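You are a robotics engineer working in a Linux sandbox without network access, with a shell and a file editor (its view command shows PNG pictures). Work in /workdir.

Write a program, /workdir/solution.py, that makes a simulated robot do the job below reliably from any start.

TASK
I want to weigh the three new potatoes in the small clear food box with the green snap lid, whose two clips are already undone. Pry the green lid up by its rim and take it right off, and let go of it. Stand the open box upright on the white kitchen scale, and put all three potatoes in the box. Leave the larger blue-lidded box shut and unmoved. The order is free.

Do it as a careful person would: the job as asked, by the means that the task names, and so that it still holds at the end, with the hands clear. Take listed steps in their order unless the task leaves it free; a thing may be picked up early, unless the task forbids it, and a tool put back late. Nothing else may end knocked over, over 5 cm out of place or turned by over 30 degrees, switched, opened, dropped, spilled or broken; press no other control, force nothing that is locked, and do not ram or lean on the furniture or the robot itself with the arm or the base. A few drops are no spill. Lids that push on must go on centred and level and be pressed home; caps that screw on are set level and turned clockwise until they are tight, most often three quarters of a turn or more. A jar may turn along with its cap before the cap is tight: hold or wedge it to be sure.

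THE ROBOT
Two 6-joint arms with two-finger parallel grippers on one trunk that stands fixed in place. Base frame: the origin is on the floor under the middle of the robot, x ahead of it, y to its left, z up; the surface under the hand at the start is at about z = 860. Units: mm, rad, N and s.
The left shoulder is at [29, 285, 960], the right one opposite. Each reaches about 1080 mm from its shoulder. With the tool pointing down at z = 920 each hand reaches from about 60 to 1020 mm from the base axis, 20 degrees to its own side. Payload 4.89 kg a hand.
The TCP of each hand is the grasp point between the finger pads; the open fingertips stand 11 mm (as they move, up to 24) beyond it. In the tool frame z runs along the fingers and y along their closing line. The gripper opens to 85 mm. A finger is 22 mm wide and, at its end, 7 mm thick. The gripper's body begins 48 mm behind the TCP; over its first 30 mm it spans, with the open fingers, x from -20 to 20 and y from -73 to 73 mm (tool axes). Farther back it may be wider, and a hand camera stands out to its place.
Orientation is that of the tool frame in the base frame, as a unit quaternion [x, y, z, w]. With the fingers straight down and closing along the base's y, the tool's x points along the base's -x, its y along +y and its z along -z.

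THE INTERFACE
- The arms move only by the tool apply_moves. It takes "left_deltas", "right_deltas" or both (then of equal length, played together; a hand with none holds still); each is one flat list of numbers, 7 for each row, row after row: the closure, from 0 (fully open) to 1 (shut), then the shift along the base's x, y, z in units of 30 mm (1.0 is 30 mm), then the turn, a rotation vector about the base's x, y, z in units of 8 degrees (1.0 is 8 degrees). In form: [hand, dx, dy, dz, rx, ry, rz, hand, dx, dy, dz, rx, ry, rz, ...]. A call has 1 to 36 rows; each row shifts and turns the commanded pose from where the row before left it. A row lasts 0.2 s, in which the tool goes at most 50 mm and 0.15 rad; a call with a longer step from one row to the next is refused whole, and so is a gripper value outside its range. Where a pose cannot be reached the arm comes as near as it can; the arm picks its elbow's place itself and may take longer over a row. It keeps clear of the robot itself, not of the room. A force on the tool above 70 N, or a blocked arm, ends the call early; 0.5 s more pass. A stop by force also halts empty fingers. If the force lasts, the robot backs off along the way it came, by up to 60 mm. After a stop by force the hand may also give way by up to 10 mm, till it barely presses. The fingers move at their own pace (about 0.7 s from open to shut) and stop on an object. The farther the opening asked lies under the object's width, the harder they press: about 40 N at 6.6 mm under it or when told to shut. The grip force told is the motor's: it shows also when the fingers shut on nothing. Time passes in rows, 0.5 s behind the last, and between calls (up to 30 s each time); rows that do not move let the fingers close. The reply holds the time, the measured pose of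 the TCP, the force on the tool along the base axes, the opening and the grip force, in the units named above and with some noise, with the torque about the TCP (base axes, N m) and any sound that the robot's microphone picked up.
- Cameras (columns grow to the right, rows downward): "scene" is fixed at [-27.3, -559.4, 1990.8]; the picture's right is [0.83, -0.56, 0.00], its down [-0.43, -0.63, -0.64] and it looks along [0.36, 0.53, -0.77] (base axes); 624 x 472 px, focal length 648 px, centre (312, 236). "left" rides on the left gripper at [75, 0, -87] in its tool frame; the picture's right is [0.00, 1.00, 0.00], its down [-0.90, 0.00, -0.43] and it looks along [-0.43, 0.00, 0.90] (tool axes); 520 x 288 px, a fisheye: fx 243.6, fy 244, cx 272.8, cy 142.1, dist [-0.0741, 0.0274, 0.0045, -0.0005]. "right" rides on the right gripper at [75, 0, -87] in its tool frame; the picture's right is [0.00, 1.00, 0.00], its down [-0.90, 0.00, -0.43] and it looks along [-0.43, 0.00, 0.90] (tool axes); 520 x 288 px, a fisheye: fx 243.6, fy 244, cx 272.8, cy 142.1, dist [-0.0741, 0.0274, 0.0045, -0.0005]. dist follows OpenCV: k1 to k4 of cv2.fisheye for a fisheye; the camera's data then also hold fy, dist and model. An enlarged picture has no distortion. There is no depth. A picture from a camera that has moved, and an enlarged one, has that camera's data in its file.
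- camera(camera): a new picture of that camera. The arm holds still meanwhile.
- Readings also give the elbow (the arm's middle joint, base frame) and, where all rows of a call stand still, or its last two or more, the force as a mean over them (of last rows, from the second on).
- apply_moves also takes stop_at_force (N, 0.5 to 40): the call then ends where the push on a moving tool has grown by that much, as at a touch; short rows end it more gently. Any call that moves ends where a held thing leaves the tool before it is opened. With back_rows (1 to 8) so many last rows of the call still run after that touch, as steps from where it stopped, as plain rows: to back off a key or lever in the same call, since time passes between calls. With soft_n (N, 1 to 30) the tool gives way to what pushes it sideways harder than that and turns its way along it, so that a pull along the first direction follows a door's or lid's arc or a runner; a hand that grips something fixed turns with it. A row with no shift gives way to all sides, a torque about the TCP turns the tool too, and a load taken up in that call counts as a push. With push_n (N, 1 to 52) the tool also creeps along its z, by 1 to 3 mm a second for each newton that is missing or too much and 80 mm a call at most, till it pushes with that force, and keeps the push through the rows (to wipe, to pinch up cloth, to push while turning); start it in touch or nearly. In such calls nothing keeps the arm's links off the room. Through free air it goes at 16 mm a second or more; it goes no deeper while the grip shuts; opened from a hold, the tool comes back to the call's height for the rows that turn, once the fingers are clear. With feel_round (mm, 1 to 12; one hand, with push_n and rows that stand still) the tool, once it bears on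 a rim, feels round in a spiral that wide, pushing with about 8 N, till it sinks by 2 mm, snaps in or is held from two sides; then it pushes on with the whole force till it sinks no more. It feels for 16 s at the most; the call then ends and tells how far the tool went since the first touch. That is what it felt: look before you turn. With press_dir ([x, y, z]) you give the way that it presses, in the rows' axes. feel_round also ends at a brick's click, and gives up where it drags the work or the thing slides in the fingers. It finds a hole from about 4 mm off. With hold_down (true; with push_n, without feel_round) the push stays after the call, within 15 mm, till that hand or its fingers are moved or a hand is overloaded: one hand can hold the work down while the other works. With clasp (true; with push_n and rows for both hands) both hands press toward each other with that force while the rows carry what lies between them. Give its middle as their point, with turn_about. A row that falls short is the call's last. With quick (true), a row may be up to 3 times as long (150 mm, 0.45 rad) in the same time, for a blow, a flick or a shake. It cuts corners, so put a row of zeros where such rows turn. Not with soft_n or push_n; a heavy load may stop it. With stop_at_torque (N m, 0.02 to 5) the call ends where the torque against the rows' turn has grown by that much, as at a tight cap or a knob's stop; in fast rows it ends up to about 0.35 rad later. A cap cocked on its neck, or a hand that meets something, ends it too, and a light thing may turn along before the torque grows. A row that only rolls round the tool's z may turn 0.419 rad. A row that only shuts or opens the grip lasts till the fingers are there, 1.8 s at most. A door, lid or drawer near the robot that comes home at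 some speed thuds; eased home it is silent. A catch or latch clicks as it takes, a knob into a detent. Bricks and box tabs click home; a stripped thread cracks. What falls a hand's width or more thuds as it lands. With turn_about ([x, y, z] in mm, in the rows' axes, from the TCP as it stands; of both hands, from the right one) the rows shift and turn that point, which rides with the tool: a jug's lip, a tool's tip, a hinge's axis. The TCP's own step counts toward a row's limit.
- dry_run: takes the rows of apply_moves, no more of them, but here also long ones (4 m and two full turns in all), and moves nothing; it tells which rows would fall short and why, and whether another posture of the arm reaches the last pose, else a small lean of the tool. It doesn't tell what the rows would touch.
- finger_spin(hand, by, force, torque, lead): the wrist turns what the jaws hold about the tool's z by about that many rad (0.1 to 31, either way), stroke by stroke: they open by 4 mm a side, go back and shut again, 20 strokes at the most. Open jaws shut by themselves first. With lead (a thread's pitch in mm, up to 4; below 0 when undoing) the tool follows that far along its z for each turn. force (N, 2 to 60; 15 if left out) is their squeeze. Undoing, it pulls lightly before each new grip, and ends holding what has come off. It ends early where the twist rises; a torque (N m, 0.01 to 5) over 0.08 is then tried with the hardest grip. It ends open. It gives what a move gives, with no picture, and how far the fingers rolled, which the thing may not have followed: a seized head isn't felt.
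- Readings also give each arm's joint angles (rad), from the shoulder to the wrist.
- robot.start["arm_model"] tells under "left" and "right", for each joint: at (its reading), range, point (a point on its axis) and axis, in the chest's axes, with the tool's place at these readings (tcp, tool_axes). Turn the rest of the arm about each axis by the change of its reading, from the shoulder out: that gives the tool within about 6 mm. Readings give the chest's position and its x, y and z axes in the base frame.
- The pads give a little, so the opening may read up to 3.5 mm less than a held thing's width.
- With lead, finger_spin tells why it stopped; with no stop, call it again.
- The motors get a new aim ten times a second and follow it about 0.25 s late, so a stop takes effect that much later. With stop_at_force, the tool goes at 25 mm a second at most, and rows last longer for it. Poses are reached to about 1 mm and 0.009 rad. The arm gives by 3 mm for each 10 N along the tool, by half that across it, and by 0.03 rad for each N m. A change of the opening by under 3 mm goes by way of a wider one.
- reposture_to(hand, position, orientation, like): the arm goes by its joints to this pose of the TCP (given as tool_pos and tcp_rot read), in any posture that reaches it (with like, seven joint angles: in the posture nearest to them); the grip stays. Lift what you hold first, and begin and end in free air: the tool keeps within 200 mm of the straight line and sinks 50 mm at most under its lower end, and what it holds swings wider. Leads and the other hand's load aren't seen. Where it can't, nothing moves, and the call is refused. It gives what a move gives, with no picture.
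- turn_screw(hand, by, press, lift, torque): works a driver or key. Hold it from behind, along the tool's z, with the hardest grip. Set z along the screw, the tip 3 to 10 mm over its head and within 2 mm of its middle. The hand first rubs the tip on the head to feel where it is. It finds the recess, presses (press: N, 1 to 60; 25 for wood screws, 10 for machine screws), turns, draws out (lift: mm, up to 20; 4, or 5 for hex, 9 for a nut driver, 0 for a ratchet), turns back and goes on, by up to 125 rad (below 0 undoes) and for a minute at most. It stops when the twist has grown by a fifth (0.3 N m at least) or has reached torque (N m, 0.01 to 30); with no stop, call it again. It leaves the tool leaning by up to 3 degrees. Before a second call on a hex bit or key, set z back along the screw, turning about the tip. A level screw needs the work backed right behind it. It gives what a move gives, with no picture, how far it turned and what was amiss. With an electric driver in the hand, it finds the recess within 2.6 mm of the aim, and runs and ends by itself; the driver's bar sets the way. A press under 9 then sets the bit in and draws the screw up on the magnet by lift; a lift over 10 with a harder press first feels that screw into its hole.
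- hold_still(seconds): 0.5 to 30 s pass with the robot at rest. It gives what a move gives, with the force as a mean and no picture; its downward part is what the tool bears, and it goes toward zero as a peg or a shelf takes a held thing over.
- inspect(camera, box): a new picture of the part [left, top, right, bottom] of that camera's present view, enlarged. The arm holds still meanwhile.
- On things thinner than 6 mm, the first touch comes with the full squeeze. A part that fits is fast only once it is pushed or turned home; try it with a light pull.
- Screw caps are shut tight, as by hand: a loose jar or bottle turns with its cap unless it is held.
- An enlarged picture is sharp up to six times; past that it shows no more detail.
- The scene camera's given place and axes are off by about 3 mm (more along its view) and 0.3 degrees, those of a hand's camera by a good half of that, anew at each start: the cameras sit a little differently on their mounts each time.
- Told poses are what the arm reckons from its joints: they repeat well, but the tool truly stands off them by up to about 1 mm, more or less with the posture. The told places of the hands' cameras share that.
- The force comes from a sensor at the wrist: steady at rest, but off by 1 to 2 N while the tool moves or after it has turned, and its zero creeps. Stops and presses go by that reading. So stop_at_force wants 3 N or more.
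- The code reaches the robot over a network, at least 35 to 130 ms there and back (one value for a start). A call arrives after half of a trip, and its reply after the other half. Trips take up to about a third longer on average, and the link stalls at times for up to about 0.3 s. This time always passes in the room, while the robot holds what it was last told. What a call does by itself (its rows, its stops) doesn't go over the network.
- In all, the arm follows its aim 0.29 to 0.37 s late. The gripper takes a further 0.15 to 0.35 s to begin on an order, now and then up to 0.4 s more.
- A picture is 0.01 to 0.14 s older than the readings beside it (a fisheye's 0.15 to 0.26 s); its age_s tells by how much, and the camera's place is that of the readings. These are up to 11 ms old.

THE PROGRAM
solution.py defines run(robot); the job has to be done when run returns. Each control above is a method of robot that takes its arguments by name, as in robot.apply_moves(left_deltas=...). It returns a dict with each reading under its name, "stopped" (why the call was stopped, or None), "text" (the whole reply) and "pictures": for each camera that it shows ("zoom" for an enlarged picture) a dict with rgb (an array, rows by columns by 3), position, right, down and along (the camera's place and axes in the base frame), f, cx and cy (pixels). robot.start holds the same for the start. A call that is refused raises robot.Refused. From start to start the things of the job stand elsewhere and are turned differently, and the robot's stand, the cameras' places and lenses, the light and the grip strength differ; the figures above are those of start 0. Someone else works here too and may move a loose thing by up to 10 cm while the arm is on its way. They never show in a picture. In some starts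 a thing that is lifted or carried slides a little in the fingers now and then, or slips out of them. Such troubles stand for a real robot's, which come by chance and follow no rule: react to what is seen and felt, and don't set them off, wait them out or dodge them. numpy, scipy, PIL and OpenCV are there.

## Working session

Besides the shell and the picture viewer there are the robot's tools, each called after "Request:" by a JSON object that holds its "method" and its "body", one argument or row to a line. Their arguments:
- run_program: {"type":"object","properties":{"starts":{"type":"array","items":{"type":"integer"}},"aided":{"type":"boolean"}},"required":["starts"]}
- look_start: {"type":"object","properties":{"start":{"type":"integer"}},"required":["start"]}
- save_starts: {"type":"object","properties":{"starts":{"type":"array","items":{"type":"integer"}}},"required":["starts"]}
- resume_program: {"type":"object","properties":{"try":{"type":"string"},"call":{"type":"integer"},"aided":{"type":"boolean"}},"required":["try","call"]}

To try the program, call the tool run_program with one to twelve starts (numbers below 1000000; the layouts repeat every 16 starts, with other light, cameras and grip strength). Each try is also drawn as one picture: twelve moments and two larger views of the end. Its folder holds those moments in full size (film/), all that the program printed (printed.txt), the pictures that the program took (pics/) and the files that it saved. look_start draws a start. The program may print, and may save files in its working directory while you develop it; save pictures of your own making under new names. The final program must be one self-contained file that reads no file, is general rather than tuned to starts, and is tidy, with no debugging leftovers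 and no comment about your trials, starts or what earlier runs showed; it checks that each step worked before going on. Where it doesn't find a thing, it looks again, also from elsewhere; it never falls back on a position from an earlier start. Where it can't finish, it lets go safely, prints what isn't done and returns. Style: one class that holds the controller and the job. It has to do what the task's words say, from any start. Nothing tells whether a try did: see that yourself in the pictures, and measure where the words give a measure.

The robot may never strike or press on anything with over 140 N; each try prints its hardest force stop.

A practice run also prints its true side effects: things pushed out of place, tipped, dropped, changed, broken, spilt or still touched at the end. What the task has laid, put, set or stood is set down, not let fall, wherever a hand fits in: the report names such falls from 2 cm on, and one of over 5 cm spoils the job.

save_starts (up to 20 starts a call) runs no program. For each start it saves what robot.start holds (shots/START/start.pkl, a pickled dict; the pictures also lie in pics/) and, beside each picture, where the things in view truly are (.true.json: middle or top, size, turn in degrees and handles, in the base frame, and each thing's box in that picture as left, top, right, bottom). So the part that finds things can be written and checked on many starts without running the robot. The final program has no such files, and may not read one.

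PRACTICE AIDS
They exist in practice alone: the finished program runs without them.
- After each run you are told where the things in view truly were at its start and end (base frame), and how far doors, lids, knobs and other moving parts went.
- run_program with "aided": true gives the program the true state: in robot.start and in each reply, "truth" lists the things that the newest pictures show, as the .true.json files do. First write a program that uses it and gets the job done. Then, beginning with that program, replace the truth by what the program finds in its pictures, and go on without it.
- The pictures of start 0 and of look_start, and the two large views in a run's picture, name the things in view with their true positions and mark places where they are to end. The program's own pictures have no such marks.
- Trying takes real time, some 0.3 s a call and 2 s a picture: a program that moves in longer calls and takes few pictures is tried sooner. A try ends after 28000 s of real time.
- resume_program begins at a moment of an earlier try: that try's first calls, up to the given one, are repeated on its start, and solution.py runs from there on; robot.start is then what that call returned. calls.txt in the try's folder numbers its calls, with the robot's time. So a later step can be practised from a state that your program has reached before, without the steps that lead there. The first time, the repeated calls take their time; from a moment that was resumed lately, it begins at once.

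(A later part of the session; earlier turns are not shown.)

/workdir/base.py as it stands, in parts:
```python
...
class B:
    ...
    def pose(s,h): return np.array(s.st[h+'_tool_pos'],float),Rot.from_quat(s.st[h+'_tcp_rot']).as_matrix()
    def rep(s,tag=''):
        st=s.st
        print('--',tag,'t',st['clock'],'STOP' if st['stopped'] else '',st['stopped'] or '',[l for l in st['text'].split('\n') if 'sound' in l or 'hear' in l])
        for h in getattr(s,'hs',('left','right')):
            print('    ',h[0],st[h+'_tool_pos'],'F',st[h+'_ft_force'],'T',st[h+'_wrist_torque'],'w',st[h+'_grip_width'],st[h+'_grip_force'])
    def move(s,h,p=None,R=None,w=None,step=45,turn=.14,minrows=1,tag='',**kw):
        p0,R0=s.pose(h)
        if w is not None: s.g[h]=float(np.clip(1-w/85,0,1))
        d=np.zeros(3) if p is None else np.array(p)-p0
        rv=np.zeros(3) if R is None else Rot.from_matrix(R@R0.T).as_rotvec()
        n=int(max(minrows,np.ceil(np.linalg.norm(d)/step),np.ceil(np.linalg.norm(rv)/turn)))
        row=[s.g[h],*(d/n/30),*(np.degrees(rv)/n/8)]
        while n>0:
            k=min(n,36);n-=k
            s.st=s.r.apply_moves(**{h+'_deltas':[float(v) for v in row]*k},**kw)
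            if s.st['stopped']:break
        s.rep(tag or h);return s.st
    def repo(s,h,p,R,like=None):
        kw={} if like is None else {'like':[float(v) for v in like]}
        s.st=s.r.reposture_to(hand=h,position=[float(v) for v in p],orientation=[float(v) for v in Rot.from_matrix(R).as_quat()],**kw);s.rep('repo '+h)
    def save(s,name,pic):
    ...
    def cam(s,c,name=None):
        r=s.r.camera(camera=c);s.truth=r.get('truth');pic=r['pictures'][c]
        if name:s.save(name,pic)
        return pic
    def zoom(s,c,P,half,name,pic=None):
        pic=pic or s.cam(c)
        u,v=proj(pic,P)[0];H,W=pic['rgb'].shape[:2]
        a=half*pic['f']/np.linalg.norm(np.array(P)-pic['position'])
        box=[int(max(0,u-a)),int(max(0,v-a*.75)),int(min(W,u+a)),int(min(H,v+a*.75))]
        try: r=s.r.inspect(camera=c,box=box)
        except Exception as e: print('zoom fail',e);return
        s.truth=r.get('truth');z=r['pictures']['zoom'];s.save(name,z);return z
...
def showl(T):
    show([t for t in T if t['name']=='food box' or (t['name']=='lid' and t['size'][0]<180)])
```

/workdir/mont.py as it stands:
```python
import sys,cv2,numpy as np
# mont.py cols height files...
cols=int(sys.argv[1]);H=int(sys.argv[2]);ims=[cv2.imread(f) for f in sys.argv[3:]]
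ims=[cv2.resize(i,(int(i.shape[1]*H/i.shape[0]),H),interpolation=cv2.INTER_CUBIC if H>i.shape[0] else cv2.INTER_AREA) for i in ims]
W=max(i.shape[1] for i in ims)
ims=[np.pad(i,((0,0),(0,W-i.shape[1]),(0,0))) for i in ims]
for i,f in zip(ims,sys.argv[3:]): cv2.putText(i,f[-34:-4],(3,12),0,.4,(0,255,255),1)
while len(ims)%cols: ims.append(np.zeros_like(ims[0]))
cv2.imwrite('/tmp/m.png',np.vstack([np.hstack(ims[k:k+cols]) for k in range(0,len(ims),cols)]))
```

Request:
{"method": "resume_program", "body": {
  "try": "004_start8",
  "call": 24,
  "aided": true
}}

```text
start 8: the program ran to its end; ended at 36 s after 16 calls; force stops 0; side effects: food box is still touched; food box/cap is still touched; picture: runs/006_start8/film.png
truly, at the start (base frame, mm): food box middle [400.0, -100.0, 954.0], turned -180.0 degrees; kitchen scale pan top [588.0, 145.0, 878.0], turned -90.0 degrees; new potato middle [242.0, -27.0, 877.0], turned 144.0 degrees; food box top [400.0, -100.0, 928.0], turned -180.0 degrees; new potato middle [236.0, 165.0, 877.0], turned -40.0 degrees; new potato middle [383.0, 230.0, 876.0], turned -103.0 degrees; green-lidded food box clip middle [498.0, -100.0, 989.0], turned to 100.0 degrees (shut 0.0, open 100.0); lid middle [400.0, -100.0, 983.0], turned -180.0 degrees; measuring jug middle [535.0, -295.0, 932.0], turned -90.0 degrees; toaster lever middle [711.0, -130.0, 986.0], slid to -0.0 (shut 0.0, open 76.0); green-lidded food box clip middle [302.0, -100.0, 989.0], turned to 100.0 degrees (shut 0.0, open 100.0); sandwich box clip middle [495.0, -100.0, 912.0], turned to 0.0 degrees (shut 0.0, open 100.0); kitchen scale middle [570.0, 145.0, 869.0], turned -90.0 degrees; lid middle [400.0, -100.0, 919.0], turned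 -180.0 degrees; slice of bread middle [580.0, 366.0, 873.0]; toaster browning dial middle [602.0, -160.0, 898.0], turned to 100.0 degrees (shut 0.0, open 250.0)
truly, at the end (base frame, mm): food box middle [401.0, -100.0, 954.0], turned -180.0 degrees; kitchen scale pan top [588.0, 145.0, 878.0], turned -90.0 degrees; new potato middle [242.0, -27.0, 877.0], turned 144.0 degrees; food box top [401.0, -100.0, 928.0], turned -180.0 degrees; new potato middle [236.0, 165.0, 877.0], turned -40.0 degrees; new potato middle [383.0, 230.0, 876.0], turned -103.0 degrees; lid middle [400.0, -100.0, 919.0], turned 180.0 degrees; lid middle [401.0, -102.0, 999.0], turned -180.0 degrees; sandwich box middle [400.0, -100.0, 890.0], turned 180.0 degrees; green-lidded food box clip middle [303.0, -103.0, 1004.0], turned to 99.9 degrees (shut 0.0, open 100.0); green-lidded food box clip middle [499.0, -103.0, 1005.0], turned to 99.9 degrees (shut 0.0, open 100.0); sandwich box clip middle [495.0, -100.0, 912.0], turned to 0.0 degrees (shut 0.0, open 100.0); kitchen scale tare button middle [484.0, 90.0, 879.0], slid to -0.0 (shut 0.0, open 2.0); toaster cancel button middle [605.0, -100.0, 898.0], slid to -0.0 (shut 0.0, open 2.0); toaster browning dial middle [602.0, -160.0, 898.0], turned to 100.0 degrees (shut 0.0, open 250.0); measuring jug middle [535.0, -295.0, 932.0], turned -90.0 degrees
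truly, parts that move: green-lidded food box clip turns from 0 (shut) to 100 (open) degrees: 100 at the start, 99.9 to 100 on the way, 99.9 at the end; toaster lever slides from 0 (shut) to 76 (open) mm: -0 at the start, -0 to -0 on the way, -0 at the end; green-lidded food box clip turns from 0 (shut) to 100 (open) degrees: 100 at the start, 100 to 100 on the way, 100 at the end; sandwich box clip turns from 0 (shut) to 100 (open) degrees: 0 at the start, 0 to 0 on the way, 0 at the end; toaster browning dial turns from 0 (shut) to 250 (open) degrees: 100 at the start, 100 to 100 on the way, 100 at the end; kitchen scale tare button slides from 0 (shut) to 2 (open) mm: -0 at the start, -0 to -0 on the way, -0 at the end; toaster cancel button slides from 0 (shut) to 2 (open) mm: -0 at the start, -0 to -0 on the way, -0 at the end; green-lidded food box clip turns from 0 (shut) to 100 (open) degrees: 100 at the start, 99.9 to 100 on the way, 99.9 at the end
-- left t 26.5   ['heard: pop']
     l [405.1, -38.9, 997.2] F [-0.7, 2.9, -1.9] T [0.03, -0.07, -0.01] w 18.9 36.6
      T food box [401.0, -101.0, 955.0] 180.0 0 [924.0, 985.0]
      T lid [401.0, -101.0, 986.0] 180.0 4 [974.0, 998.0]
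-- left t 27.8   []
     l [405.1, -39.0, 998.2] F [-1.2, 4.4, -3.8] T [0.12, -0.06, -0.04] w 18.9 37.1
      T food box [401.0, -101.0, 955.0] 180.0 1 [924.0, 986.0]
      T lid [401.0, -102.0, 986.0] 180.0 5 [974.0, 999.0]
-- left t 29.1   []
     l [405.4, -38.7, 1001.2] F [-1.8, 4.5, -7.8] T [0.27, -0.18, -0.01] w 18.3 36.8
      T food box [401.0, -101.0, 956.0] 180.0 1 [924.0, 987.0]
      T lid [401.0, -102.0, 988.0] 180.0 6 [974.0, 1002.0]
-- left t 30.4   []
     l [405.0, -39.1, 1003.9] F [-1.9, 5.3, -9.4] T [0.28, -0.14, -0.18] w 18.3 36.9
      T food box [401.0, -101.0, 956.0] 180.0 1 [924.0, 988.0]
      T lid [401.0, -102.0, 990.0] 180.0 8 [975.0, 1005.0]
-- left t 31.7   []
     l [405.2, -38.8, 1006.9] F [-0.9, 4.0, -13.8] T [0.34, -0.23, -0.14] w 18.3 36.3
      T food box [401.0, -101.0, 958.0] 180.0 2 [925.0, 990.0]
      T lid [401.0, -102.0, 992.0] 180.0 9 [975.0, 1008.0]
-- left t 33.0   []
     l [405.5, -39.9, 1016.1] F [-0.2, 0.1, 0.0] T [0.05, -0.02, 0.03] w 18.0 36.9
      T food box [400.0, -100.0, 954.0] -180.0 0 [924.0, 985.0]
      T lid [401.0, -103.0, 1000.0] -180.0 10 [983.0, 1017.0]
-- left t 34.3   []
     l [405.2, -38.8, 1014.8] F [-0.6, -0.5, 0.3] T [0.01, 0.01, 0.03] w 18.0 36.5
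      T food box [400.0, -100.0, 954.0] -180.0 0 [924.0, 985.0]
      T lid [401.0, -102.0, 998.0] 180.0 11 [980.0, 1016.0]
-- left t 35.6   []
     l [405.2, -38.9, 1016.7] F [-0.9, -0.5, -0.6] T [0.04, -0.01, 0.01] w 17.7 36.9
      T food box [401.0, -100.0, 954.0] -180.0 0 [924.0, 985.0]
      T lid [401.0, -102.0, 999.0] -180.0 12 [981.0, 1018.0]
```

```bash
cd /workdir; cat > e6.py <<'E'
def run(robot):
    b=B(robot);S=robot.start;b.hs=['left']
    c=np.array([400,-100,924.]);u=np.array([1.,0,0]);v=np.array([0,1.,0]);Z=np.array([0,0,1.])
    g,RL=b.pose('left');o=c+v*49+Z*51+u*5
    for i,(dz,dv,a) in enumerate([(6,0,3.5),(7,0,0),(7,0,-4),(7,0,-7),(8,10,-7),(20,12,-5),(40,15,0),(40,15,0),(40,15,0),(40,15,0)]):
        Q=Rot.from_rotvec(u*np.radians(a)).as_matrix()
        b.move('left',o+Z*dz+v*dv+Q@(g-o),Q@RL,minrows=2 if i<7 else 15,tag=f'{dz,dv,a}')
        b.cam('right',f'p{i}');showl(b.truth)
E
cat base.py e6.py > solution.py
```

```text
(no output)
```

Request:
{"method": "resume_program", "body": {
  "try": "004_start8",
  "call": 22,
  "aided": true
}}

```text
start 8: the program ran to its end; ended at 45 s after 20 calls; force stops 0; side effects: food box is still touched; food box/cap is still touched; picture: runs/007_start8/film.png
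truly, at the start (base frame, mm): food box middle [400.0, -100.0, 954.0], turned -180.0 degrees; kitchen scale pan top [588.0, 145.0, 878.0], turned -90.0 degrees; new potato middle [242.0, -27.0, 877.0], turned 144.0 degrees; food box top [400.0, -100.0, 928.0], turned -180.0 degrees; new potato middle [236.0, 165.0, 877.0], turned -40.0 degrees; new potato middle [383.0, 230.0, 876.0], turned -103.0 degrees; green-lidded food box clip middle [498.0, -100.0, 989.0], turned to 100.0 degrees (shut 0.0, open 100.0); lid middle [400.0, -100.0, 983.0], turned -180.0 degrees; measuring jug middle [535.0, -295.0, 932.0], turned -90.0 degrees; toaster lever middle [711.0, -130.0, 986.0], slid to -0.0 (shut 0.0, open 76.0); green-lidded food box clip middle [302.0, -100.0, 989.0], turned to 100.0 degrees (shut 0.0, open 100.0); sandwich box clip middle [495.0, -100.0, 912.0], turned to 0.0 degrees (shut 0.0, open 100.0); kitchen scale middle [570.0, 145.0, 869.0], turned -90.0 degrees; lid middle [400.0, -100.0, 919.0], turned -180.0 degrees; slice of bread middle [580.0, 366.0, 873.0]; toaster browning dial middle [602.0, -160.0, 898.0], turned to 100.0 degrees (shut 0.0, open 250.0)
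truly, at the end (base frame, mm): food box middle [403.0, -88.0, 960.0], turned -176.0 degrees; kitchen scale pan top [588.0, 145.0, 878.0], turned -90.0 degrees; new potato middle [242.0, -27.0, 877.0], turned 144.0 degrees; food box top [404.0, -92.0, 934.0], turned -176.0 degrees; new potato middle [236.0, 165.0, 877.0], turned -40.0 degrees; new potato middle [383.0, 230.0, 876.0], turned -103.0 degrees; lid middle [400.0, -100.0, 919.0], turned -180.0 degrees; lid middle [403.0, -88.0, 1009.0], turned -177.0 degrees; sandwich box middle [400.0, -100.0, 890.0], turned -180.0 degrees; green-lidded food box clip middle [305.0, -96.0, 1013.0], turned to 99.8 degrees (shut 0.0, open 100.0); green-lidded food box clip middle [501.0, -84.0, 1016.0], turned to 99.8 degrees (shut 0.0, open 100.0); sandwich box clip middle [495.0, -100.0, 912.0], turned to 0.0 degrees (shut 0.0, open 100.0); kitchen scale tare button middle [484.0, 90.0, 879.0], slid to -0.0 (shut 0.0, open 2.0); toaster cancel button middle [605.0, -100.0, 898.0], slid to -0.0 (shut 0.0, open 2.0); toaster browning dial middle [602.0, -160.0, 898.0], turned to 100.0 degrees (shut 0.0, open 250.0); measuring jug middle [535.0, -295.0, 932.0], turned -90.0 degrees
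truly, parts that move: green-lidded food box clip turns from 0 (shut) to 100 (open) degrees: 100 at the start, 99.9 to 100 on the way, 99.9 at the end; toaster lever slides from 0 (shut) to 76 (open) mm: -0 at the start, -0 to -0 on the way, -0 at the end; green-lidded food box clip turns from 0 (shut) to 100 (open) degrees: 100 at the start, 100 to 100 on the way, 100 at the end; sandwich box clip turns from 0 (shut) to 100 (open) degrees: 0 at the start, 0 to 0 on the way, 0 at the end; toaster browning dial turns from 0 (shut) to 250 (open) degrees: 100 at the start, 100 to 100 on the way, 100 at the end; kitchen scale tare button slides from 0 (shut) to 2 (open) mm: -0 at the start, -0 to -0 on the way, -0 at the end; toaster cancel button slides from 0 (shut) to 2 (open) mm: -0 at the start, -0 to -0 on the way, -0 at the end; green-lidded food box clip turns from 0 (shut) to 100 (open) degrees: 100 at the start, 99.9 to 100 on the way, 99.9 at the end
-- (6, 0, 3.5) t 25.1   ['heard: pop']
     l [404.8, -38.7, 997.9] F [-0.3, 0.9, -0.2] T [-0.3, -0.04, 0.05] w 19.2 36.6
      T food box [401.0, -101.0, 954.0] 180.0 0 [924.0, 985.0]
      T lid [401.0, -101.0, 986.0] -180.0 4 [974.0, 998.0]
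-- (7, 0, 0) t 26.4   []
     l [404.1, -38.2, 997.5] F [0.3, 3.9, -3.4] T [0.07, -0.14, -0.12] w 18.9 36.4
      T food box [400.0, -101.0, 955.0] 180.0 0 [924.0, 985.0]
      T lid [400.0, -101.0, 986.0] 180.0 4 [974.0, 998.0]
-- (7, 0, -4) t 27.7   []
     l [404.9, -36.6, 996.3] F [-1.0, 3.6, -5.1] T [0.28, -0.14, -0.04] w 18.0 37.0
      T food box [401.0, -101.0, 955.0] 180.0 1 [924.0, 986.0]
      T lid [401.0, -101.0, 986.0] 180.0 4 [974.0, 999.0]
-- (7, 0, -7) t 29.0   []
     l [404.6, -36.6, 996.2] F [-0.5, 4.9, -7.4] T [0.39, -0.19, 0.13] w 17.7 36.8
      T food box [400.0, -102.0, 956.0] 180.0 1 [924.0, 987.0]
      T lid [400.0, -102.0, 987.0] 180.0 4 [975.0, 1000.0]
-- (8, 10, -7) t 30.3   []
     l [403.9, -30.3, 997.4] F [-1.2, -9.8, -8.1] T [0.29, -0.16, 0.18] w 17.7 36.3
      T food box [401.0, -96.0, 957.0] -179.0 0 [926.0, 988.0]
      T lid [400.0, -96.0, 989.0] -179.0 5 [976.0, 1001.0]
-- (20, 12, -5) t 31.6   []
     l [403.5, -27.5, 1010.7] F [-1.4, -18.9, -7.8] T [0.04, -0.1, 0.13] w 16.8 36.3
      T food box [401.0, -93.0, 956.0] -178.0 1 [925.0, 988.0]
      T lid [400.0, -94.0, 995.0] -178.0 12 [976.0, 1014.0]
-- (40, 15, 0) t 33.0   []
     l [403.4, -24.7, 1030.8] F [-4.7, -24.7, -10.8] T [0.01, 0.08, 0.14] w 16.8 36.5
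      T food box [402.0, -89.0, 961.0] -177.0 7 [924.0, 997.0]
      T lid [402.0, -90.0, 1008.0] -177.0 18 [984.0, 1032.0]
-- (40, 15, 0) t 36.9   []
     l [403.8, -24.2, 1030.6] F [-5.7, -24.3, -9.6] T [-0.07, 0.12, 0.02] w 16.8 36.9
      T food box [403.0, -89.0, 960.0] -177.0 7 [924.0, 996.0]
      T lid [402.0, -89.0, 1008.0] -177.0 18 [984.0, 1032.0]
-- (40, 15, 0) t 40.8   []
     l [403.8, -23.5, 1030.5] F [-6.9, -26.3, -9.3] T [-0.03, 0.1, -0.1] w 16.8 36.9
      T food box [403.0, -89.0, 960.0] -176.0 7 [924.0, 996.0]
      T lid [403.0, -89.0, 1008.0] -177.0 18 [984.0, 1032.0]
-- (40, 15, 0) t 44.6   []
     l [404.4, -23.0, 1031.4] F [-7.8, -26.6, -10.7] T [-0.11, 0.17, -0.09] w 16.8 36.9
      T food box [403.0, -88.0, 960.0] -176.0 7 [924.0, 997.0]
      T lid [403.0, -88.0, 1009.0] -177.0 18 [985.0, 1033.0]
```

```bash
cd /workdir; python3 - <<'E'
s=open('base.py').read()
s=s.replace("        p0,R0=s.pose(h)\n","        p0,R0=s.cmd.get(h) or s.pose(h)\n        s.cmd[h]=(p0 if p is None else np.array(p,float),R0 if R is None else R)\n")
s=s.replace("s.n=0","s.n=0;s.cmd={}")
s=s.replace("if s.st['stopped']:break","if s.st['stopped']:s.cmd.pop(h);break")
s=s.replace("s.rep('repo '+h)","s.rep('repo '+h);s.cmd[h]=(np.array(p,float),R)")
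open('base.py','w').write(s)
E
cat > e7.py <<'E'
def run(robot):
    b=B(robot);S=robot.start;b.hs=[]
    c=np.array([400,-100,924.]);u=np.array([1.,0,0]);v=np.array([0,1.,0]);Z=np.array([0,0,1.])
    g,RL=b.pose('left');o=c+v*49+Z*51+u*5
    for i,(dz,dv,a,r) in enumerate([(0,0,0,0),(6,0,3.5,0),(12,0,7,0),(18,0,11,0),(18,0,8,0),(18,0,5,0),(18,0,2,0),(22,0,4,6),(22,0,4,-6),(26,0,0,0),(34,0,0,0)]):
        Q=Rot.from_rotvec(v*np.radians(r)).as_matrix()@Rot.from_rotvec(u*np.radians(a)).as_matrix()
        b.move('left',o+Z*dz+v*dv+Q@(g-o),Q@RL,minrows=2,tag=f'{dz,dv,a,r}')
        st=robot.hold_still(seconds=1)
        print('   L',st['left_ft_force'],st['left_wrist_torque'],st['left_grip_width'],'R',st['right_ft_force'],st['right_wrist_torque'])
        b.zoom('left',o,40,f'p{i}');print('   ',[(t['centre'],t['tilt'],t['foot_top_z']) for t in b.truth if 'tilt' in t and (t['name']=='food box' or t['name']=='lid' and t['size'][0]<180)])
E
cat base.py e7.py > solution.py
```

```text
(no output)
```

Request:
{"method": "resume_program", "body": {
  "try": "004_start8",
  "call": 22,
  "aided": true
}}

```text
start 8: the program ran to its end; ended at 58 s after 44 calls; force stops 0; side effects: food box is still touched; food box/cap is still touched; picture: runs/008_start8/film.png
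truly, at the start (base frame, mm): food box middle [400.0, -100.0, 954.0], turned -180.0 degrees; kitchen scale pan top [588.0, 145.0, 878.0], turned -90.0 degrees; new potato middle [242.0, -27.0, 877.0], turned 144.0 degrees; food box top [400.0, -100.0, 928.0], turned -180.0 degrees; new potato middle [236.0, 165.0, 877.0], turned -40.0 degrees; new potato middle [383.0, 230.0, 876.0], turned -103.0 degrees; green-lidded food box clip middle [498.0, -100.0, 989.0], turned to 100.0 degrees (shut 0.0, open 100.0); lid middle [400.0, -100.0, 983.0], turned -180.0 degrees; measuring jug middle [535.0, -295.0, 932.0], turned -90.0 degrees; toaster lever middle [711.0, -130.0, 986.0], slid to -0.0 (shut 0.0, open 76.0); green-lidded food box clip middle [302.0, -100.0, 989.0], turned to 100.0 degrees (shut 0.0, open 100.0); sandwich box clip middle [495.0, -100.0, 912.0], turned to 0.0 degrees (shut 0.0, open 100.0); kitchen scale middle [570.0, 145.0, 869.0], turned -90.0 degrees; lid middle [400.0, -100.0, 919.0], turned -180.0 degrees; slice of bread middle [580.0, 366.0, 873.0]; toaster browning dial middle [602.0, -160.0, 898.0], turned to 100.0 degrees (shut 0.0, open 250.0)
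truly, at the end (base frame, mm): food box middle [400.0, -100.0, 954.0], turned -180.0 degrees; kitchen scale pan top [588.0, 145.0, 878.0], turned -90.0 degrees; new potato middle [242.0, -27.0, 877.0], turned 144.0 degrees; new potato middle [236.0, 165.0, 877.0], turned -40.0 degrees; new potato middle [383.0, 230.0, 876.0], turned -103.0 degrees; lid middle [400.0, -100.0, 919.0], turned -180.0 degrees; lid middle [401.0, -102.0, 1009.0], turned 180.0 degrees; sandwich box middle [400.0, -100.0, 890.0], turned -180.0 degrees; green-lidded food box clip middle [303.0, -103.0, 1015.0], turned to 99.7 degrees (shut 0.0, open 100.0); green-lidded food box clip middle [499.0, -103.0, 1014.0], turned to 99.7 degrees (shut 0.0, open 100.0); sandwich box clip middle [495.0, -100.0, 912.0], turned to 0.0 degrees (shut 0.0, open 100.0); kitchen scale tare button middle [484.0, 90.0, 879.0], slid to -0.0 (shut 0.0, open 2.0); toaster cancel button middle [605.0, -100.0, 898.0], slid to -0.0 (shut 0.0, open 2.0); measuring jug middle [535.0, -295.0, 932.0], turned -90.0 degrees; kitchen scale middle [570.0, 145.0, 869.0], turned -90.0 degrees; toaster lever middle [711.0, -130.0, 986.0], slid to -0.0 (shut 0.0, open 76.0)
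truly, parts that move: green-lidded food box clip turns from 0 (shut) to 100 (open) degrees: 100 at the start, 99.9 to 100 on the way, 99.9 at the end; toaster lever slides from 0 (shut) to 76 (open) mm: -0 at the start, -0 to -0 on the way, -0 at the end; green-lidded food box clip turns from 0 (shut) to 100 (open) degrees: 100 at the start, 100 to 100 on the way, 100 at the end; sandwich box clip turns from 0 (shut) to 100 (open) degrees: 0 at the start, 0 to 0 on the way, 0 at the end; toaster browning dial turns from 0 (shut) to 250 (open) degrees: 100 at the start, 100 to 100 on the way, 100 at the end; sandwich box clip turns from 0 (shut) to 100 (open) degrees: 0 at the start, 0 to 0 on the way, 0 at the end; green-lidded food box clip turns from 0 (shut) to 100 (open) degrees: 99.9 at the start, 99.9 to 99.9 on the way, 99.9 at the end; sandwich box clip turns from 0 (shut) to 100 (open) degrees: 0 at the start, 0 to 0 on the way, 0 at the end
-- (0, 0, 0, 0) t 25.0   []
   L [-0.3, 1.2, 0.0] [-0.19, 0.02, 0.01] 19.2 R [-0.2, -0.9, 0.3] [0.18, -0.1, 0.1]
    [([400.0, -100.0, 954.0], 0, [924.0, 985.0]), ([400.0, -101.0, 984.0], 0, [975.0, 992.0])]
-- (6, 0, 3.5, 0) t 28.2   ['heard: pop']
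   L [-0.9, 1.8, 0.8] [-0.11, -0.04, -0.12] 19.2 R [0.1, -1.9, 0.6] [0.16, -0.09, 0.13]
    [([400.0, -101.0, 954.0], 0, [924.0, 985.0]), ([401.0, -101.0, 986.0], 4, [974.0, 998.0])]
-- (12, 0, 7, 0) t 31.4   []
   L [-0.1, 1.5, -2.1] [-0.08, 0.03, -0.16] 19.2 R [0.3, -1.6, 1.9] [0.21, 0.04, 0.1]
    [([400.0, -101.0, 954.0], 0, [924.0, 985.0]), ([401.0, -101.0, 989.0], 8, [974.0, 1004.0])]
-- (18, 0, 11, 0) t 34.5   []
   L [0.3, -0.7, 1.9] [-0.26, 0.06, -0.02] 18.9 R [0.1, 0.6, 0.3] [0.03, 0.03, 0.02]
    [([400.0, -100.0, 954.0], 0, [924.0, 985.0]), ([400.0, -102.0, 992.0], 12, [974.0, 1010.0])]
-- (18, 0, 8, 0) t 37.6   []
   L [-0.1, -0.7, 0.2] [-0.07, -0.07, 0.07] 18.9 R [-0.2, 0.8, 0.1] [-0.01, 0.01, 0.11]
    [([400.0, -100.0, 954.0], 0, [924.0, 985.0]), ([400.0, -102.0, 992.0], 11, [974.0, 1010.0])]
-- (18, 0, 5, 0) t 40.6   []
   L [-0.8, -0.3, -0.3] [-0.01, -0.05, 0.08] 18.0 R [0.5, 0.2, 1.0] [0.0, 0.1, 0.03]
    [([400.0, -100.0, 954.0], 0, [924.0, 985.0]), ([400.0, -102.0, 992.0], 12, [974.0, 1010.0])]
-- (18, 0, 2, 0) t 43.7   []
   L [0.2, -0.9, 0.0] [0.03, 0.01, -0.04] 17.7 R [0.2, 0.8, 0.4] [-0.03, 0.06, 0.04]
    [([400.0, -100.0, 954.0], 0, [924.0, 985.0]), ([400.0, -102.0, 992.0], 11, [974.0, 1010.0])]
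-- (22, 0, 4, 6) t 46.7   []
   L [0.0, -2.9, 2.8] [-0.39, -0.24, 0.03] 18.0 R [-0.4, 1.6, 0.5] [0.0, 0.11, 0.11]
    [([400.0, -100.0, 954.0], 0, [924.0, 985.0]), ([401.0, -102.0, 997.0], 14, [970.0, 1024.0])]
-- (22, 0, 4, -6) t 49.7   []
   L [-1.5, 0.0, 3.5] [-0.36, 0.29, -0.13] 18.0 R [1.0, 0.3, -0.2] [0.03, -0.07, 0.07]
    [([401.0, -100.0, 954.0], 0, [924.0, 985.0]), ([400.0, -103.0, 997.0], 13, [971.0, 1022.0])]
-- (26, 0, 0, 0) t 52.8   []
   L [0.1, -0.6, -0.2] [0.09, 0.02, 0.01] 17.7 R [0.2, -0.4, 0.2] [0.02, 0.03, 0.05]
    [([400.0, -100.0, 954.0], 0, [924.0, 985.0]), ([401.0, -102.0, 1001.0], 10, [984.0, 1018.0])]
-- (34, 0, 0, 0) t 55.9   []
   L [-0.2, -0.4, 0.2] [0.15, 0.01, 0.01] 17.7 R [-0.3, -0.5, 0.2] [0.01, 0.01, 0.07]
    [([400.0, -100.0, 954.0], 0, [924.0, 985.0]), ([401.0, -102.0, 1009.0], 10, [992.0, 1026.0])]
```

```bash
cd /workdir; d=runs/008_start8; python3 mont.py 4 360 $d/p{0,2,6,10}.png
```

```text
(no output)
```

View /tmp/m.png

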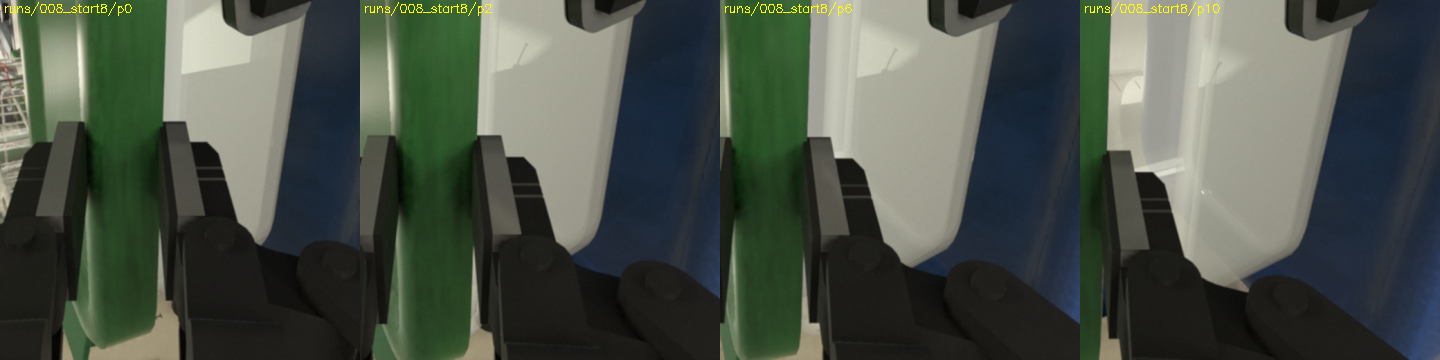

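```bash
cd /workdir; cat > aided.py <<'E'
import numpy as np, cv2, pickle
from scipy.spatial.transform import Rotation
UP=np.array([0,0,1.])
def heading(a): return np.array([np.cos(a),np.sin(a),0.])
def frame(z,x):
    z=np.array(z,float);z/=np.linalg.norm(z);x=np.array(x,float);x-=z*(x@z);x/=np.linalg.norm(x)
    return np.stack([x,np.cross(z,x),z],1)
def turn(axis,deg): return Rotation.from_rotvec(np.array(axis)*np.radians(deg)).as_matrix()
def down(a=0.): return frame(-UP,-heading(a))
def fold(a): return (a+np.pi/2)%np.pi-np.pi/2
class J:
    def __init__(s,robot):
        s.r=robot;s.st=robot.start;s.aim={h:s.pose(h) for h in('left','right')};s.w={'left':85,'right':85};s.n=0;s.T=robot.start['truth']
    def pose(s,h): return np.array(s.st[h+'_tool_pos'],float),Rotation.from_quat(s.st[h+'_tcp_rot']).as_matrix()
    def log(s,h,tag):
        st=s.st;print(f"{st['clock']:6.1f} {tag:10s}",h[0],st[h+'_tool_pos'],'F',st[h+'_ft_force'],'w',st[h+'_grip_width'],st[h+'_grip_force'],st.get('heard',''),st['stopped'] or '')
    def path(s,h,pts,w=None,step=40,ang=.12,tag='',**kw):
        if w is not None:s.w[h]=w
        p0,R0=s.aim[h];rows=[]
        for p,R in pts:
            p=p0 if p is None else np.array(p,float);R=R0 if R is None else R
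            rv=Rotation.from_matrix(R@R0.T).as_rotvec()
            n=int(max(1,np.ceil(np.linalg.norm(p-p0)/step),np.ceil(np.linalg.norm(rv)/ang)))
            rows+=[[1-s.w[h]/85,*((p-p0)/n/30),*(np.degrees(rv)/n/8)]]*n;p0,R0=p,R
        s.aim[h]=(p0,R0)
        for i in range(0,len(rows),36):
            s.st=s.r.apply_moves(**{h+'_deltas':np.ravel(rows[i:i+36]).tolist()},**kw)
            if s.st['stopped']: s.aim[h]=s.pose(h);break
        s.log(h,tag);return s.st['stopped']
    def move(s,h,p=None,R=None,**kw): return s.path(h,[(p,R)],**kw)
    def look(s,c,tag):
        r=s.r.camera(camera=c);s.T=r['truth'];pic=r['pictures'][c];pic['truth']=s.T;pic['w']=s.st.get(c+'_grip_width')
        pickle.dump(pic,open(f'd{s.n:02d}_{tag}.pkl','wb'));s.n+=1
        print('       look',tag,' | '.join(f"{t['name'][-6:]} {[int(x) for x in t['centre']]} {int(t['yaw'])}/{t['tilt']}" for t in s.T if 'tilt' in t and (t['name'] in('food box','new potato','kitchen scale') or t['name']=='lid' and t['size'][0]<180)))
    def get(s,name): return [(np.array(t['centre']),fold(np.radians(t['yaw'])),t) for t in s.T if t['name']==name and 'tilt' in t]
    def box(s):
        g=s.get('food box')
        if g:
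            c,a,t=g[0];c[2]=t['foot_top_z'][0];s.b=(c,heading(a),heading(a+np.pi/2),a)
        return s.b
    def run(s):
        c,u,v,a=s.box()
        s.move('left',[320,c[1]+400,1260],down());s.look('left','survey_l')
        s.move('right',c+[-10,-10,260],down());s.look('right','survey_r');c,u,v,a=s.box()
        pots=[p for p,_,_ in s.get('new potato')]
        s.move('left',[c[0]+110,c[1]+280,1190],down());s.look('left','scale')
        pan=np.array([t for t in s.T if t['name']=='kitchen scale pan'][0]['top'])
        s.move('left',[c[0]-130,c[1]+350,1160],down());s.look('left','survey_l2')
        pots+=[p for p,_,_ in s.get('new potato')]
        def side(pitch): return frame(-v*np.cos(np.radians(pitch))-UP*np.sin(np.radians(pitch)),-u)
        s.move('left',c+v*200+UP*200+u*40,side(35));s.look('left','wait')
        RH=frame(u*np.cos(.19)-UP*np.sin(.19),UP);pre=c-u*105+UP*170
        s.st=s.r.reposture_to(hand='right',position=pre.tolist(),orientation=Rotation.from_matrix(RH).as_quat().tolist(),like=[.9,-.1,0,2.1,0,-2.4,.3]);s.aim['right']=(pre,RH);s.log('right','repo');print(s.st['right_joint angles'])
        s.look('right','pre');c,u,v,a=s.box()
        s.move('right',c-u*105+UP*22,RH,step=30);s.look('right','pre2');c,u,v,a=s.box()
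        s.move('right',c-u*40+UP*21.5,RH,stop_at_force=8,tag='insert');s.move('right',w=0,tag='hold');s.look('right','hold')
        def pinch(o,pitch,depth=4.8):
            R=side(pitch);return o+R[:,2]*(depth-24)-R[:,1]*9.3*np.sign(-R[2,1]),R
        o=c+v*49+UP*51+u*5
        s.move('left',*pinch(o+v*40+UP*25,18),w=36);s.move('left',*pinch(o+v*2+UP*2,18),step=15)
        f0=np.array(s.r.hold_still(seconds=.5)['left_ft_force'])
        s.move('left',*pinch(o-v*16+UP*2,18),step=1,stop_at_force=4,tag='wall')
        st=s.r.hold_still(seconds=.5);print('  wall',(np.array(st['left_tool_pos'])-pinch(o+UP*2,18)[0])@v,(np.array(st['left_ft_force'])-f0)@v,'R',st['right_ft_force'])
        s.move('left',*pinch(o,18),step=4);s.move('left',w=0,tag='pinch');print(s.st['left_joint angles'])
        s.path('left',[pinch(o+UP*6,21)],step=2,tag='pop');s.look('right','pop')
        s.path('left',[pinch(o+UP*dz+v*dv,p) for dz,dv,p in((7,2,21),(14,2,21),(20,-1,20),(30,-4,20),(45,-4,20))],step=3,stop_at_force=10,tag='off');s.look('right','off');s.look('left','off_l')
        best=None
        for y in range(170,480,10):
            for x in range(-110,-60,10):
                q=np.array([pan[0]-188+x,pan[1]-245+y]);d=60
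                for p in pots:
                    e=p[:2]-q
                    d=min(d,np.linalg.norm(np.maximum(np.abs(e)-[100,49],0))-25,np.linalg.norm(np.maximum(np.abs(e-[0,100])-[22,60],0))-15)
                sc=min(d,35)-y*.01
                if best is None or sc>best[0]:best=(sc,q)
        print('spot',best);u,v=heading(0),heading(np.pi/2)
        o=np.r_[best[1]+[5,49],860+18]
        s.move('left',*pinch(o+UP*140,24),step=25,tag='carrylid');s.look('left','carry_l')
        s.move('left',*pinch(o+UP*30,30),step=25,tag='lowlid');s.look('left','low_l')
        s.move('left',*pinch(o,33),step=4,stop_at_force=10,tag='laylid');s.look('left','lay_l')
        s.move('left',w=27);s.path('left',[pinch(o+v*18+UP*3,33)],step=4);s.path('left',[pinch(o+v*18+UP*150,33)])
        s.move('left',[c[0]-110,c[1]+330,1160],down(),w=85);s.look('left','laid')
        c,u,v,a=s.box()
        s.move('right',w=85);s.move('right',c-u*105+UP*22,step=10);s.path('right',[(c-u*105+UP*200,None),([330,-480,1200],None)],tag='park');print(s.st['right_joint angles'])
        s.move('left',c+UP*170+u*10,down(a));s.look('left','box');c,u,v,a=s.box()
        R=turn(u,-4)@down(a)
        s.move('left',c+v*42+UP*100,R,w=35);s.look('left','box2');c,u,v,a=s.box()
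        s.move('left',c+v*42+UP*62,R,stop_at_force=6);s.move('left',w=0,tag='boxgrip')
        s.move('left',c+v*42+UP*85,R,step=10,tag='boxlift');s.look('left','boxlift')
        u,v=heading(0),heading(np.pi/2);R=turn(u,-5)@down()
        s.move('left',pan+v*42+UP*131,R,step=25,tag='boxcarry');s.look('left','boxcarry')
        s.move('left',pan+v*42+UP*78,R,step=20);s.move('left',pan+v*42+UP*58,R,step=2,stop_at_force=4,tag='boxset')
        s.move('left',w=30);s.move('left',pan+v*42+UP*130);s.move('left',pan+UP*170-u*10,down(),w=85);s.look('left','onscale')
        for k in range(5):
            c,u,v,a=s.box()
            s.move('left',[pan[0]-290,pan[1]+20,1200],down(),w=85);s.look('left','pots')
            P=s.get('new potato');ps=[p for p in P if np.linalg.norm(p[0][:2]-c[:2])>80]
            if not ps: break
            p,b,_=min(ps,key=lambda p:p[0][1]);n=3-len(ps)
            for hgt in(110,50):
                s.move('left',p+UP*hgt,down(b),w=66);s.look('left',f'pot{hgt}')
                p,b2,_=min(s.get('new potato') or [(p,b,0)],key=lambda q:np.linalg.norm(q[0]-p));b+=fold(b2-b)
            s.move('left',p+UP*50,down(b));p[2]=890
            s.move('left',p,down(b),stop_at_force=8,tag='potdown');s.move('left',w=0,tag='potgrip');w=s.st['left_grip_width']
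            if s.move('left',p+UP*110,step=25,tag='potlift'): s.look('left','lost');continue
            s.look('left','potheld')
            if s.move('left',c+UP*125,down(a),step=30,tag='potcarry'): s.look('left','lost');continue
            s.look('left','overbox');c,u,v,a=s.box()
            sg=[1,-1,0][n];R=turn(u,0)@turn(v,-16*sg)@down(a-np.pi/2);q=c+u*34*sg+UP*21
            s.move('left',q-R[:,2]*13+UP*70,R,step=30,tag='potturn')
            s.move('left',q-R[:,2]*13,R,step=5,stop_at_force=5,tag='potset');s.look('left','set')
            s.move('left',w=w+7);s.move('left',q+UP*100-u*20*sg,step=15)
            s.move('left',c+UP*170-u*10,down(),w=85);s.look('left','inbox')
def run(robot): J(robot).run()
E
cp aided.py solution.py
```

```text
(no output)
```

Request:
{"method": "run_program", "body": {
  "starts": [1],
  "aided": true
}}

```text
start 1: the program ran to its end; ended at 166 s after 121 calls; force stops 0; side effects: food box was pushed out of place; picture: runs/009_start1/film.png
truly, at the start (base frame, mm): food box middle [411.0, -178.0, 954.0], turned 173.0 degrees; kitchen scale pan top [588.0, 45.0, 878.0], turned -90.0 degrees; new potato middle [252.0, -100.0, 877.0], turned -18.0 degrees; new potato middle [294.0, 227.0, 877.0], turned 71.0 degrees; new potato middle [292.0, -3.0, 876.0], turned -159.0 degrees; green-lidded food box clip middle [508.0, -190.0, 989.0], turned to 99.9 degrees (shut 0.0, open 100.0); lid middle [411.0, -178.0, 983.0], turned 173.0 degrees; measuring jug middle [535.0, -395.0, 932.0], turned -90.0 degrees; green-lidded food box clip middle [313.0, -166.0, 989.0], turned to 100.0 degrees (shut 0.0, open 100.0); lid middle [402.0, -200.0, 919.0], turned 180.0 degrees; sandwich box clip middle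 [497.0, -200.0, 912.0], turned to 0.0 degrees (shut 0.0, open 100.0); sandwich box clip middle [307.0, -199.0, 912.0], turned to 0.0 degrees (shut 0.0, open 100.0); toaster lever middle [711.0, -230.0, 986.0], slid to -0.0 (shut 0.0, open 76.0); toaster browning dial middle [601.0, -260.0, 898.0], turned to 100.0 degrees (shut 0.0, open 250.0); sandwich box middle [402.0, -200.0, 890.0], turned 180.0 degrees; kitchen scale tare button middle [484.0, -10.0, 879.0], slid to -0.0 (shut 0.0, open 2.0)
truly, at the end (base frame, mm): food box middle [522.0, -89.0, 956.0], turned 174.0 degrees; kitchen scale pan top [590.0, 54.0, 878.0], turned -93.0 degrees; new potato middle [571.0, -106.0, 1007.0], turned -96.0 degrees; new potato middle [524.0, -86.0, 1006.0], turned -94.0 degrees; new potato middle [470.0, -82.0, 1004.0], turned 66.0 degrees; green-lidded food box clip middle [423.0, -78.0, 987.0], turned to 99.6 degrees (shut 0.0, open 100.0); measuring jug middle [535.0, -395.0, 932.0], turned -90.0 degrees; lid middle [521.0, -89.0, 985.0], turned 173.0 degrees; sandwich box clip middle [414.0, -91.0, 912.0], turned to 0.0 degrees (shut 0.0, open 100.0); kitchen scale tare button middle [483.0, 5.0, 879.0], slid to -0.0 (shut 0.0, open 2.0); lid middle [509.0, -96.0, 919.0], turned 177.0 degrees; toaster browning dial middle [601.0, -260.0, 898.0], turned to 100.0 degrees (shut 0.0, open 250.0); sandwich box middle [509.0, -96.0, 890.0], turned 177.0 degrees; green-lidded food box clip middle [618.0, -101.0, 993.0], turned to 99.5 degrees (shut 0.0, open 100.0); kitchen scale middle [572.0, 55.0, 869.0], turned -93.0 degrees; sandwich box clip middle [604.0, -101.0, 912.0], turned to 0.0 degrees (shut 0.0, open 100.0)
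truly, parts that move: green-lidded food box clip turns from 0 (shut) to 100 (open) degrees: 99.9 at the start, 99.9 to 99.9 on the way, 99.9 at the end; green-lidded food box clip turns from 0 (shut) to 100 (open) degrees: 100 at the start, 100 to 100 on the way, 100 at the end; sandwich box clip turns from 0 (shut) to 100 (open) degrees: 0 at the start, 0 to 0 on the way, 0 at the end; sandwich box clip turns from 0 (shut) to 100 (open) degrees: 0 at the start, 0 to 0 on the way, 0 at the end; toaster lever slides from 0 (shut) to 76 (open) mm: -0 at the start, -0 to -0 on the way, -0 at the end; toaster browning dial turns from 0 (shut) to 250 (open) degrees: 100 at the start, 100 to 100 on the way, 100 at the end; kitchen scale tare button slides from 0 (shut) to 2 (open) mm: -0 at the start, -0 to -0 on the way, -0 at the end; sandwich box clip turns from 0 (shut) to 100 (open) degrees: 0 at the start, 0 to 0 on the way, 0 at the end
tato [558, -94, 1007] -93/2 | potato [294, 227, 877] 71/0 | potato [481, -84, 1004] 81/2 | lid [521, -89, 985] 174/2 |  scale [572, 55, 869] -93/0
 140.5            l [294.1, 226.8, 986.4] F [-2.9, -0.2, 9.9] w 66.5 0.0  
       look pot110 potato [558, -94, 1007] -93/2 | potato [294, 227, 877] 71/0 | potato [481, -84, 1004] 81/2 |  scale [572, 55, 869] -93/0 | lid [521, -89, 985] 174/2
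 141.7            l [294.2, 226.8, 926.7] F [-2.8, 0.0, 9.7] w 66.5 0.2  
       look pot50 potato [558, -94, 1007] -93/2 | potato [294, 227, 877] 71/0 | potato [481, -84, 1004] 81/2 |  scale [572, 55, 869] -93/0 | lid [521, -89, 985] 174/2
 142.7            l [294.2, 226.8, 926.6] F [-3.0, 0.3, 9.8] w 66.5 0.1  
 144.9 potdown    l [294.2, 226.8, 889.7] F [0.0, -0.4, 0.0] w 66.5 0.1  
 147.3 potgrip    l [294.2, 226.8, 889.8] F [0.1, -0.2, 0.2] w 39.6 36.7  
 149.1 potlift    l [293.5, 226.8, 999.4] F [-0.3, -0.6, -0.9] w 39.6 36.4  
       look potheld potato [558, -94, 1007] -93/2 | potato [293, 227, 986] 70/1 | potato [481, -84, 1004] 81/2 | lid [521, -89, 985] 174/2 |  scale [572, 55, 869] -93/0
 152.6 potcarry   l [522.1, -90.1, 1048.5] F [1.3, -0.4, -4.2] w 39.6 36.6  
       look overbox potato [558, -94, 1007] -93/2 | potato [522, -89, 1036] -6/2 | potato [482, -89, 1004] 63/2 | lid [521, -89, 985] 174/2 |  scale [572, 55, 869] -93/0
 156.2 potturn    l [522.7, -89.8, 1027.9] F [2.5, -1.2, -7.2] w 39.6 36.2  
 157.3 potset     l [522.2, -89.5, 1026.6] F [-0.1, 0.2, -0.4] w 39.6 36.8  stopped in row 3 (left hand): the force on the tool changed by as much as was asked; the commanded pose now lies on the row's line, as far along as the tool got
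       look set potato [569, -106, 1008] -96/2 | potato [522, -88, 1015] -96/2 | potato [473, -82, 1004] 64/2 | lid [521, -89, 985] 173/2 |  scale [572, 55, 869] -93/0
 158.7            l [522.5, -89.9, 1027.4] F [0.2, 0.1, -0.2] w 46.8 0.1  
 159.8            l [521.9, -89.4, 1045.7] F [-0.3, -0.2, -0.5] w 46.8 0.1  
 163.4            l [512.5, -87.6, 1095.0] F [-1.1, 0.9, 4.3] w 85.2 0.1  
       look inbox potato [571, -106, 1007] -96/2 | potato [524, -86, 1006] -94/2 | potato [470, -82, 1004] 66/2 | lid [521, -89, 985] 173/2 |  scale [572, 55, 869] -93/0
 165.8            l [297.2, 65.1, 1200.0] F [-1.5, 0.4, 4.8] w 85.2 0.1  
       look pots od box [522, -89, 956] 174/2 | potato [571, -106, 1007] -96/2 | potato [524, -86, 1006] -94/2 | potato [470, -82, 1004] 66/2 | lid [521, -89, 985] 173/2 |  scale [572, 55, 869] -93/0
```

```bash
cd /workdir; d=runs/009_start1; head -34 $d/printed.txt | sed 's/| potato[^|]*//g' | cut -c1-200; python3 mont.py 4 300 $d/film/0{0,1,2,3}*
```

```text
   1.7            l [319.9, 221.6, 1260.2] F [0.5, 0.1, 0.2] w 85.2 0.1  
       look survey_l od box [411, -178, 954] 173/0 | lid [411, -178, 983] 173/0
   3.5            r [400.7, -188.2, 1183.7] F [-0.1, -0.4, -0.1] w 85.2 0.1  
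       look survey_r od box [411, -178, 954] 173/0 | lid [411, -178, 983] 173/0
   5.7            l [521.2, 102.1, 1189.9] F [0.0, 0.2, -0.1] w 85.2 0.1  
       look scale od box [411, -178, 954] 173/0 | lid [411, -178, 983] 173/0 |  scale [570, 45, 869] -90/0
   7.9            l [281.0, 172.6, 1159.8] F [0.3, -0.1, 0.1] w 85.2 0.1  
       look survey_l2 od box [411, -178, 954] 173/0 | lid [411, -178, 983] 173/0
  10.5            l [475.4, 16.2, 1124.1] F [1.5, 2.3, -2.1] w 85.2 0.0  
       look wait od box [411, -178, 954] 173/0 | lid [411, -178, 983] 173/0 |  scale [570, 45, 869] -90/0
  16.2 repo       r [306.6, -164.8, 1093.5] F [-7.0, -1.1, -3.5] w 85.2 0.1  
[1.042, -0.161, 0.0, 2.126, -0.056, -2.693, 0.412]
       look pre od box [411, -178, 954] 173/0 | lid [411, -178, 983] 173/0 |  scale [570, 45, 869] -90/0
  18.1            r [306.7, -165.4, 946.2] F [-6.9, -1.3, -3.6] w 85.2 0.1  
       look pre2 od box [411, -178, 954] 173/0 | lid [411, -178, 983] 173/0 |  scale [570, 45, 869] -90/0
  21.4 insert     r [371.7, -173.5, 946.0] F [0.1, -0.2, 0.3] w 85.2 0.1  
  23.5 hold       r [371.6, -173.5, 946.1] F [-0.6, -0.4, 0.1] w 77.5 36.9  
       look hold od box [411, -178, 954] 173/0 | lid [411, -178, 983] 173/0 |  scale [570, 45, 869] -90/0
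  25.1            l [429.3, -74.6, 1015.3] F [1.7, 3.2, -2.1] w 36.0 0.1  
  26.4            l [424.5, -112.6, 991.4] F [2.1, 3.4, -2.3] w 36.0 0.0  
  31.6 wall       l [423.3, -126.3, 991.8] F [0.4, 1.0, -0.6] w 36.4 0.2  stopped in row 18 (left hand): the force on the tool changed by as much as was asked; the commanded pose now lies on the row's
  wall -11.461356551935635 -2.4900340325637904 R [-0.6, -0.5, -0.1]
  34.0            l [423.8, -114.6, 989.8] F [0.0, -0.4, -0.2] w 36.0 0.1  
  35.6 pinch      l [423.8, -114.6, 989.8] F [0.1, -0.2, -0.3] w 17.7 37.3  
[0.391, 0.487, 0.0, 2.112, 3.292, 0.41, 0.733]
  37.1 pop        l [423.9, -113.1, 999.1] F [0.7, 5.9, 6.6] w 0.0 27.2  
       look pop od box [410, -182, 954] 172/0 | lid [410, -182, 983] 172/0 |  scale [570, 45, 869] -90/0
  38.8 off        l [423.9, -112.8, 1003.8] F [0.0, -0.3, 0.2] w 0.0 27.8  stopped in row 6 (left hand): the held thing left the tool; the commanded pose is now the measured one
       look off od box [411, -180, 954] 173/0 | lid [411, -180, 983] 173/0 |  scale [570, 45, 869] -90/0
       look off_l od box [411, -180, 954] 173/0 | lid [411, -180, 983] 173/0 |  scale [570, 45, 869] -90/0
spot (np.float64(-3.7), array([330.,  70.]))
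  41.9 carrylid   l [334.6, 132.4, 1034.1] F [-0.7, 0.0, 0.9] w 0.0 27.8  
       look carry_l od box [411, -180, 954] 173/0 | lid [411, -181, 983] 173/0 |  scale [570, 45, 869] -90/0
  43.7 lowlid     l [334.9, 130.4, 925.6] F [-0.3, -0.6, 1.0] w 0.0 28.1  
```

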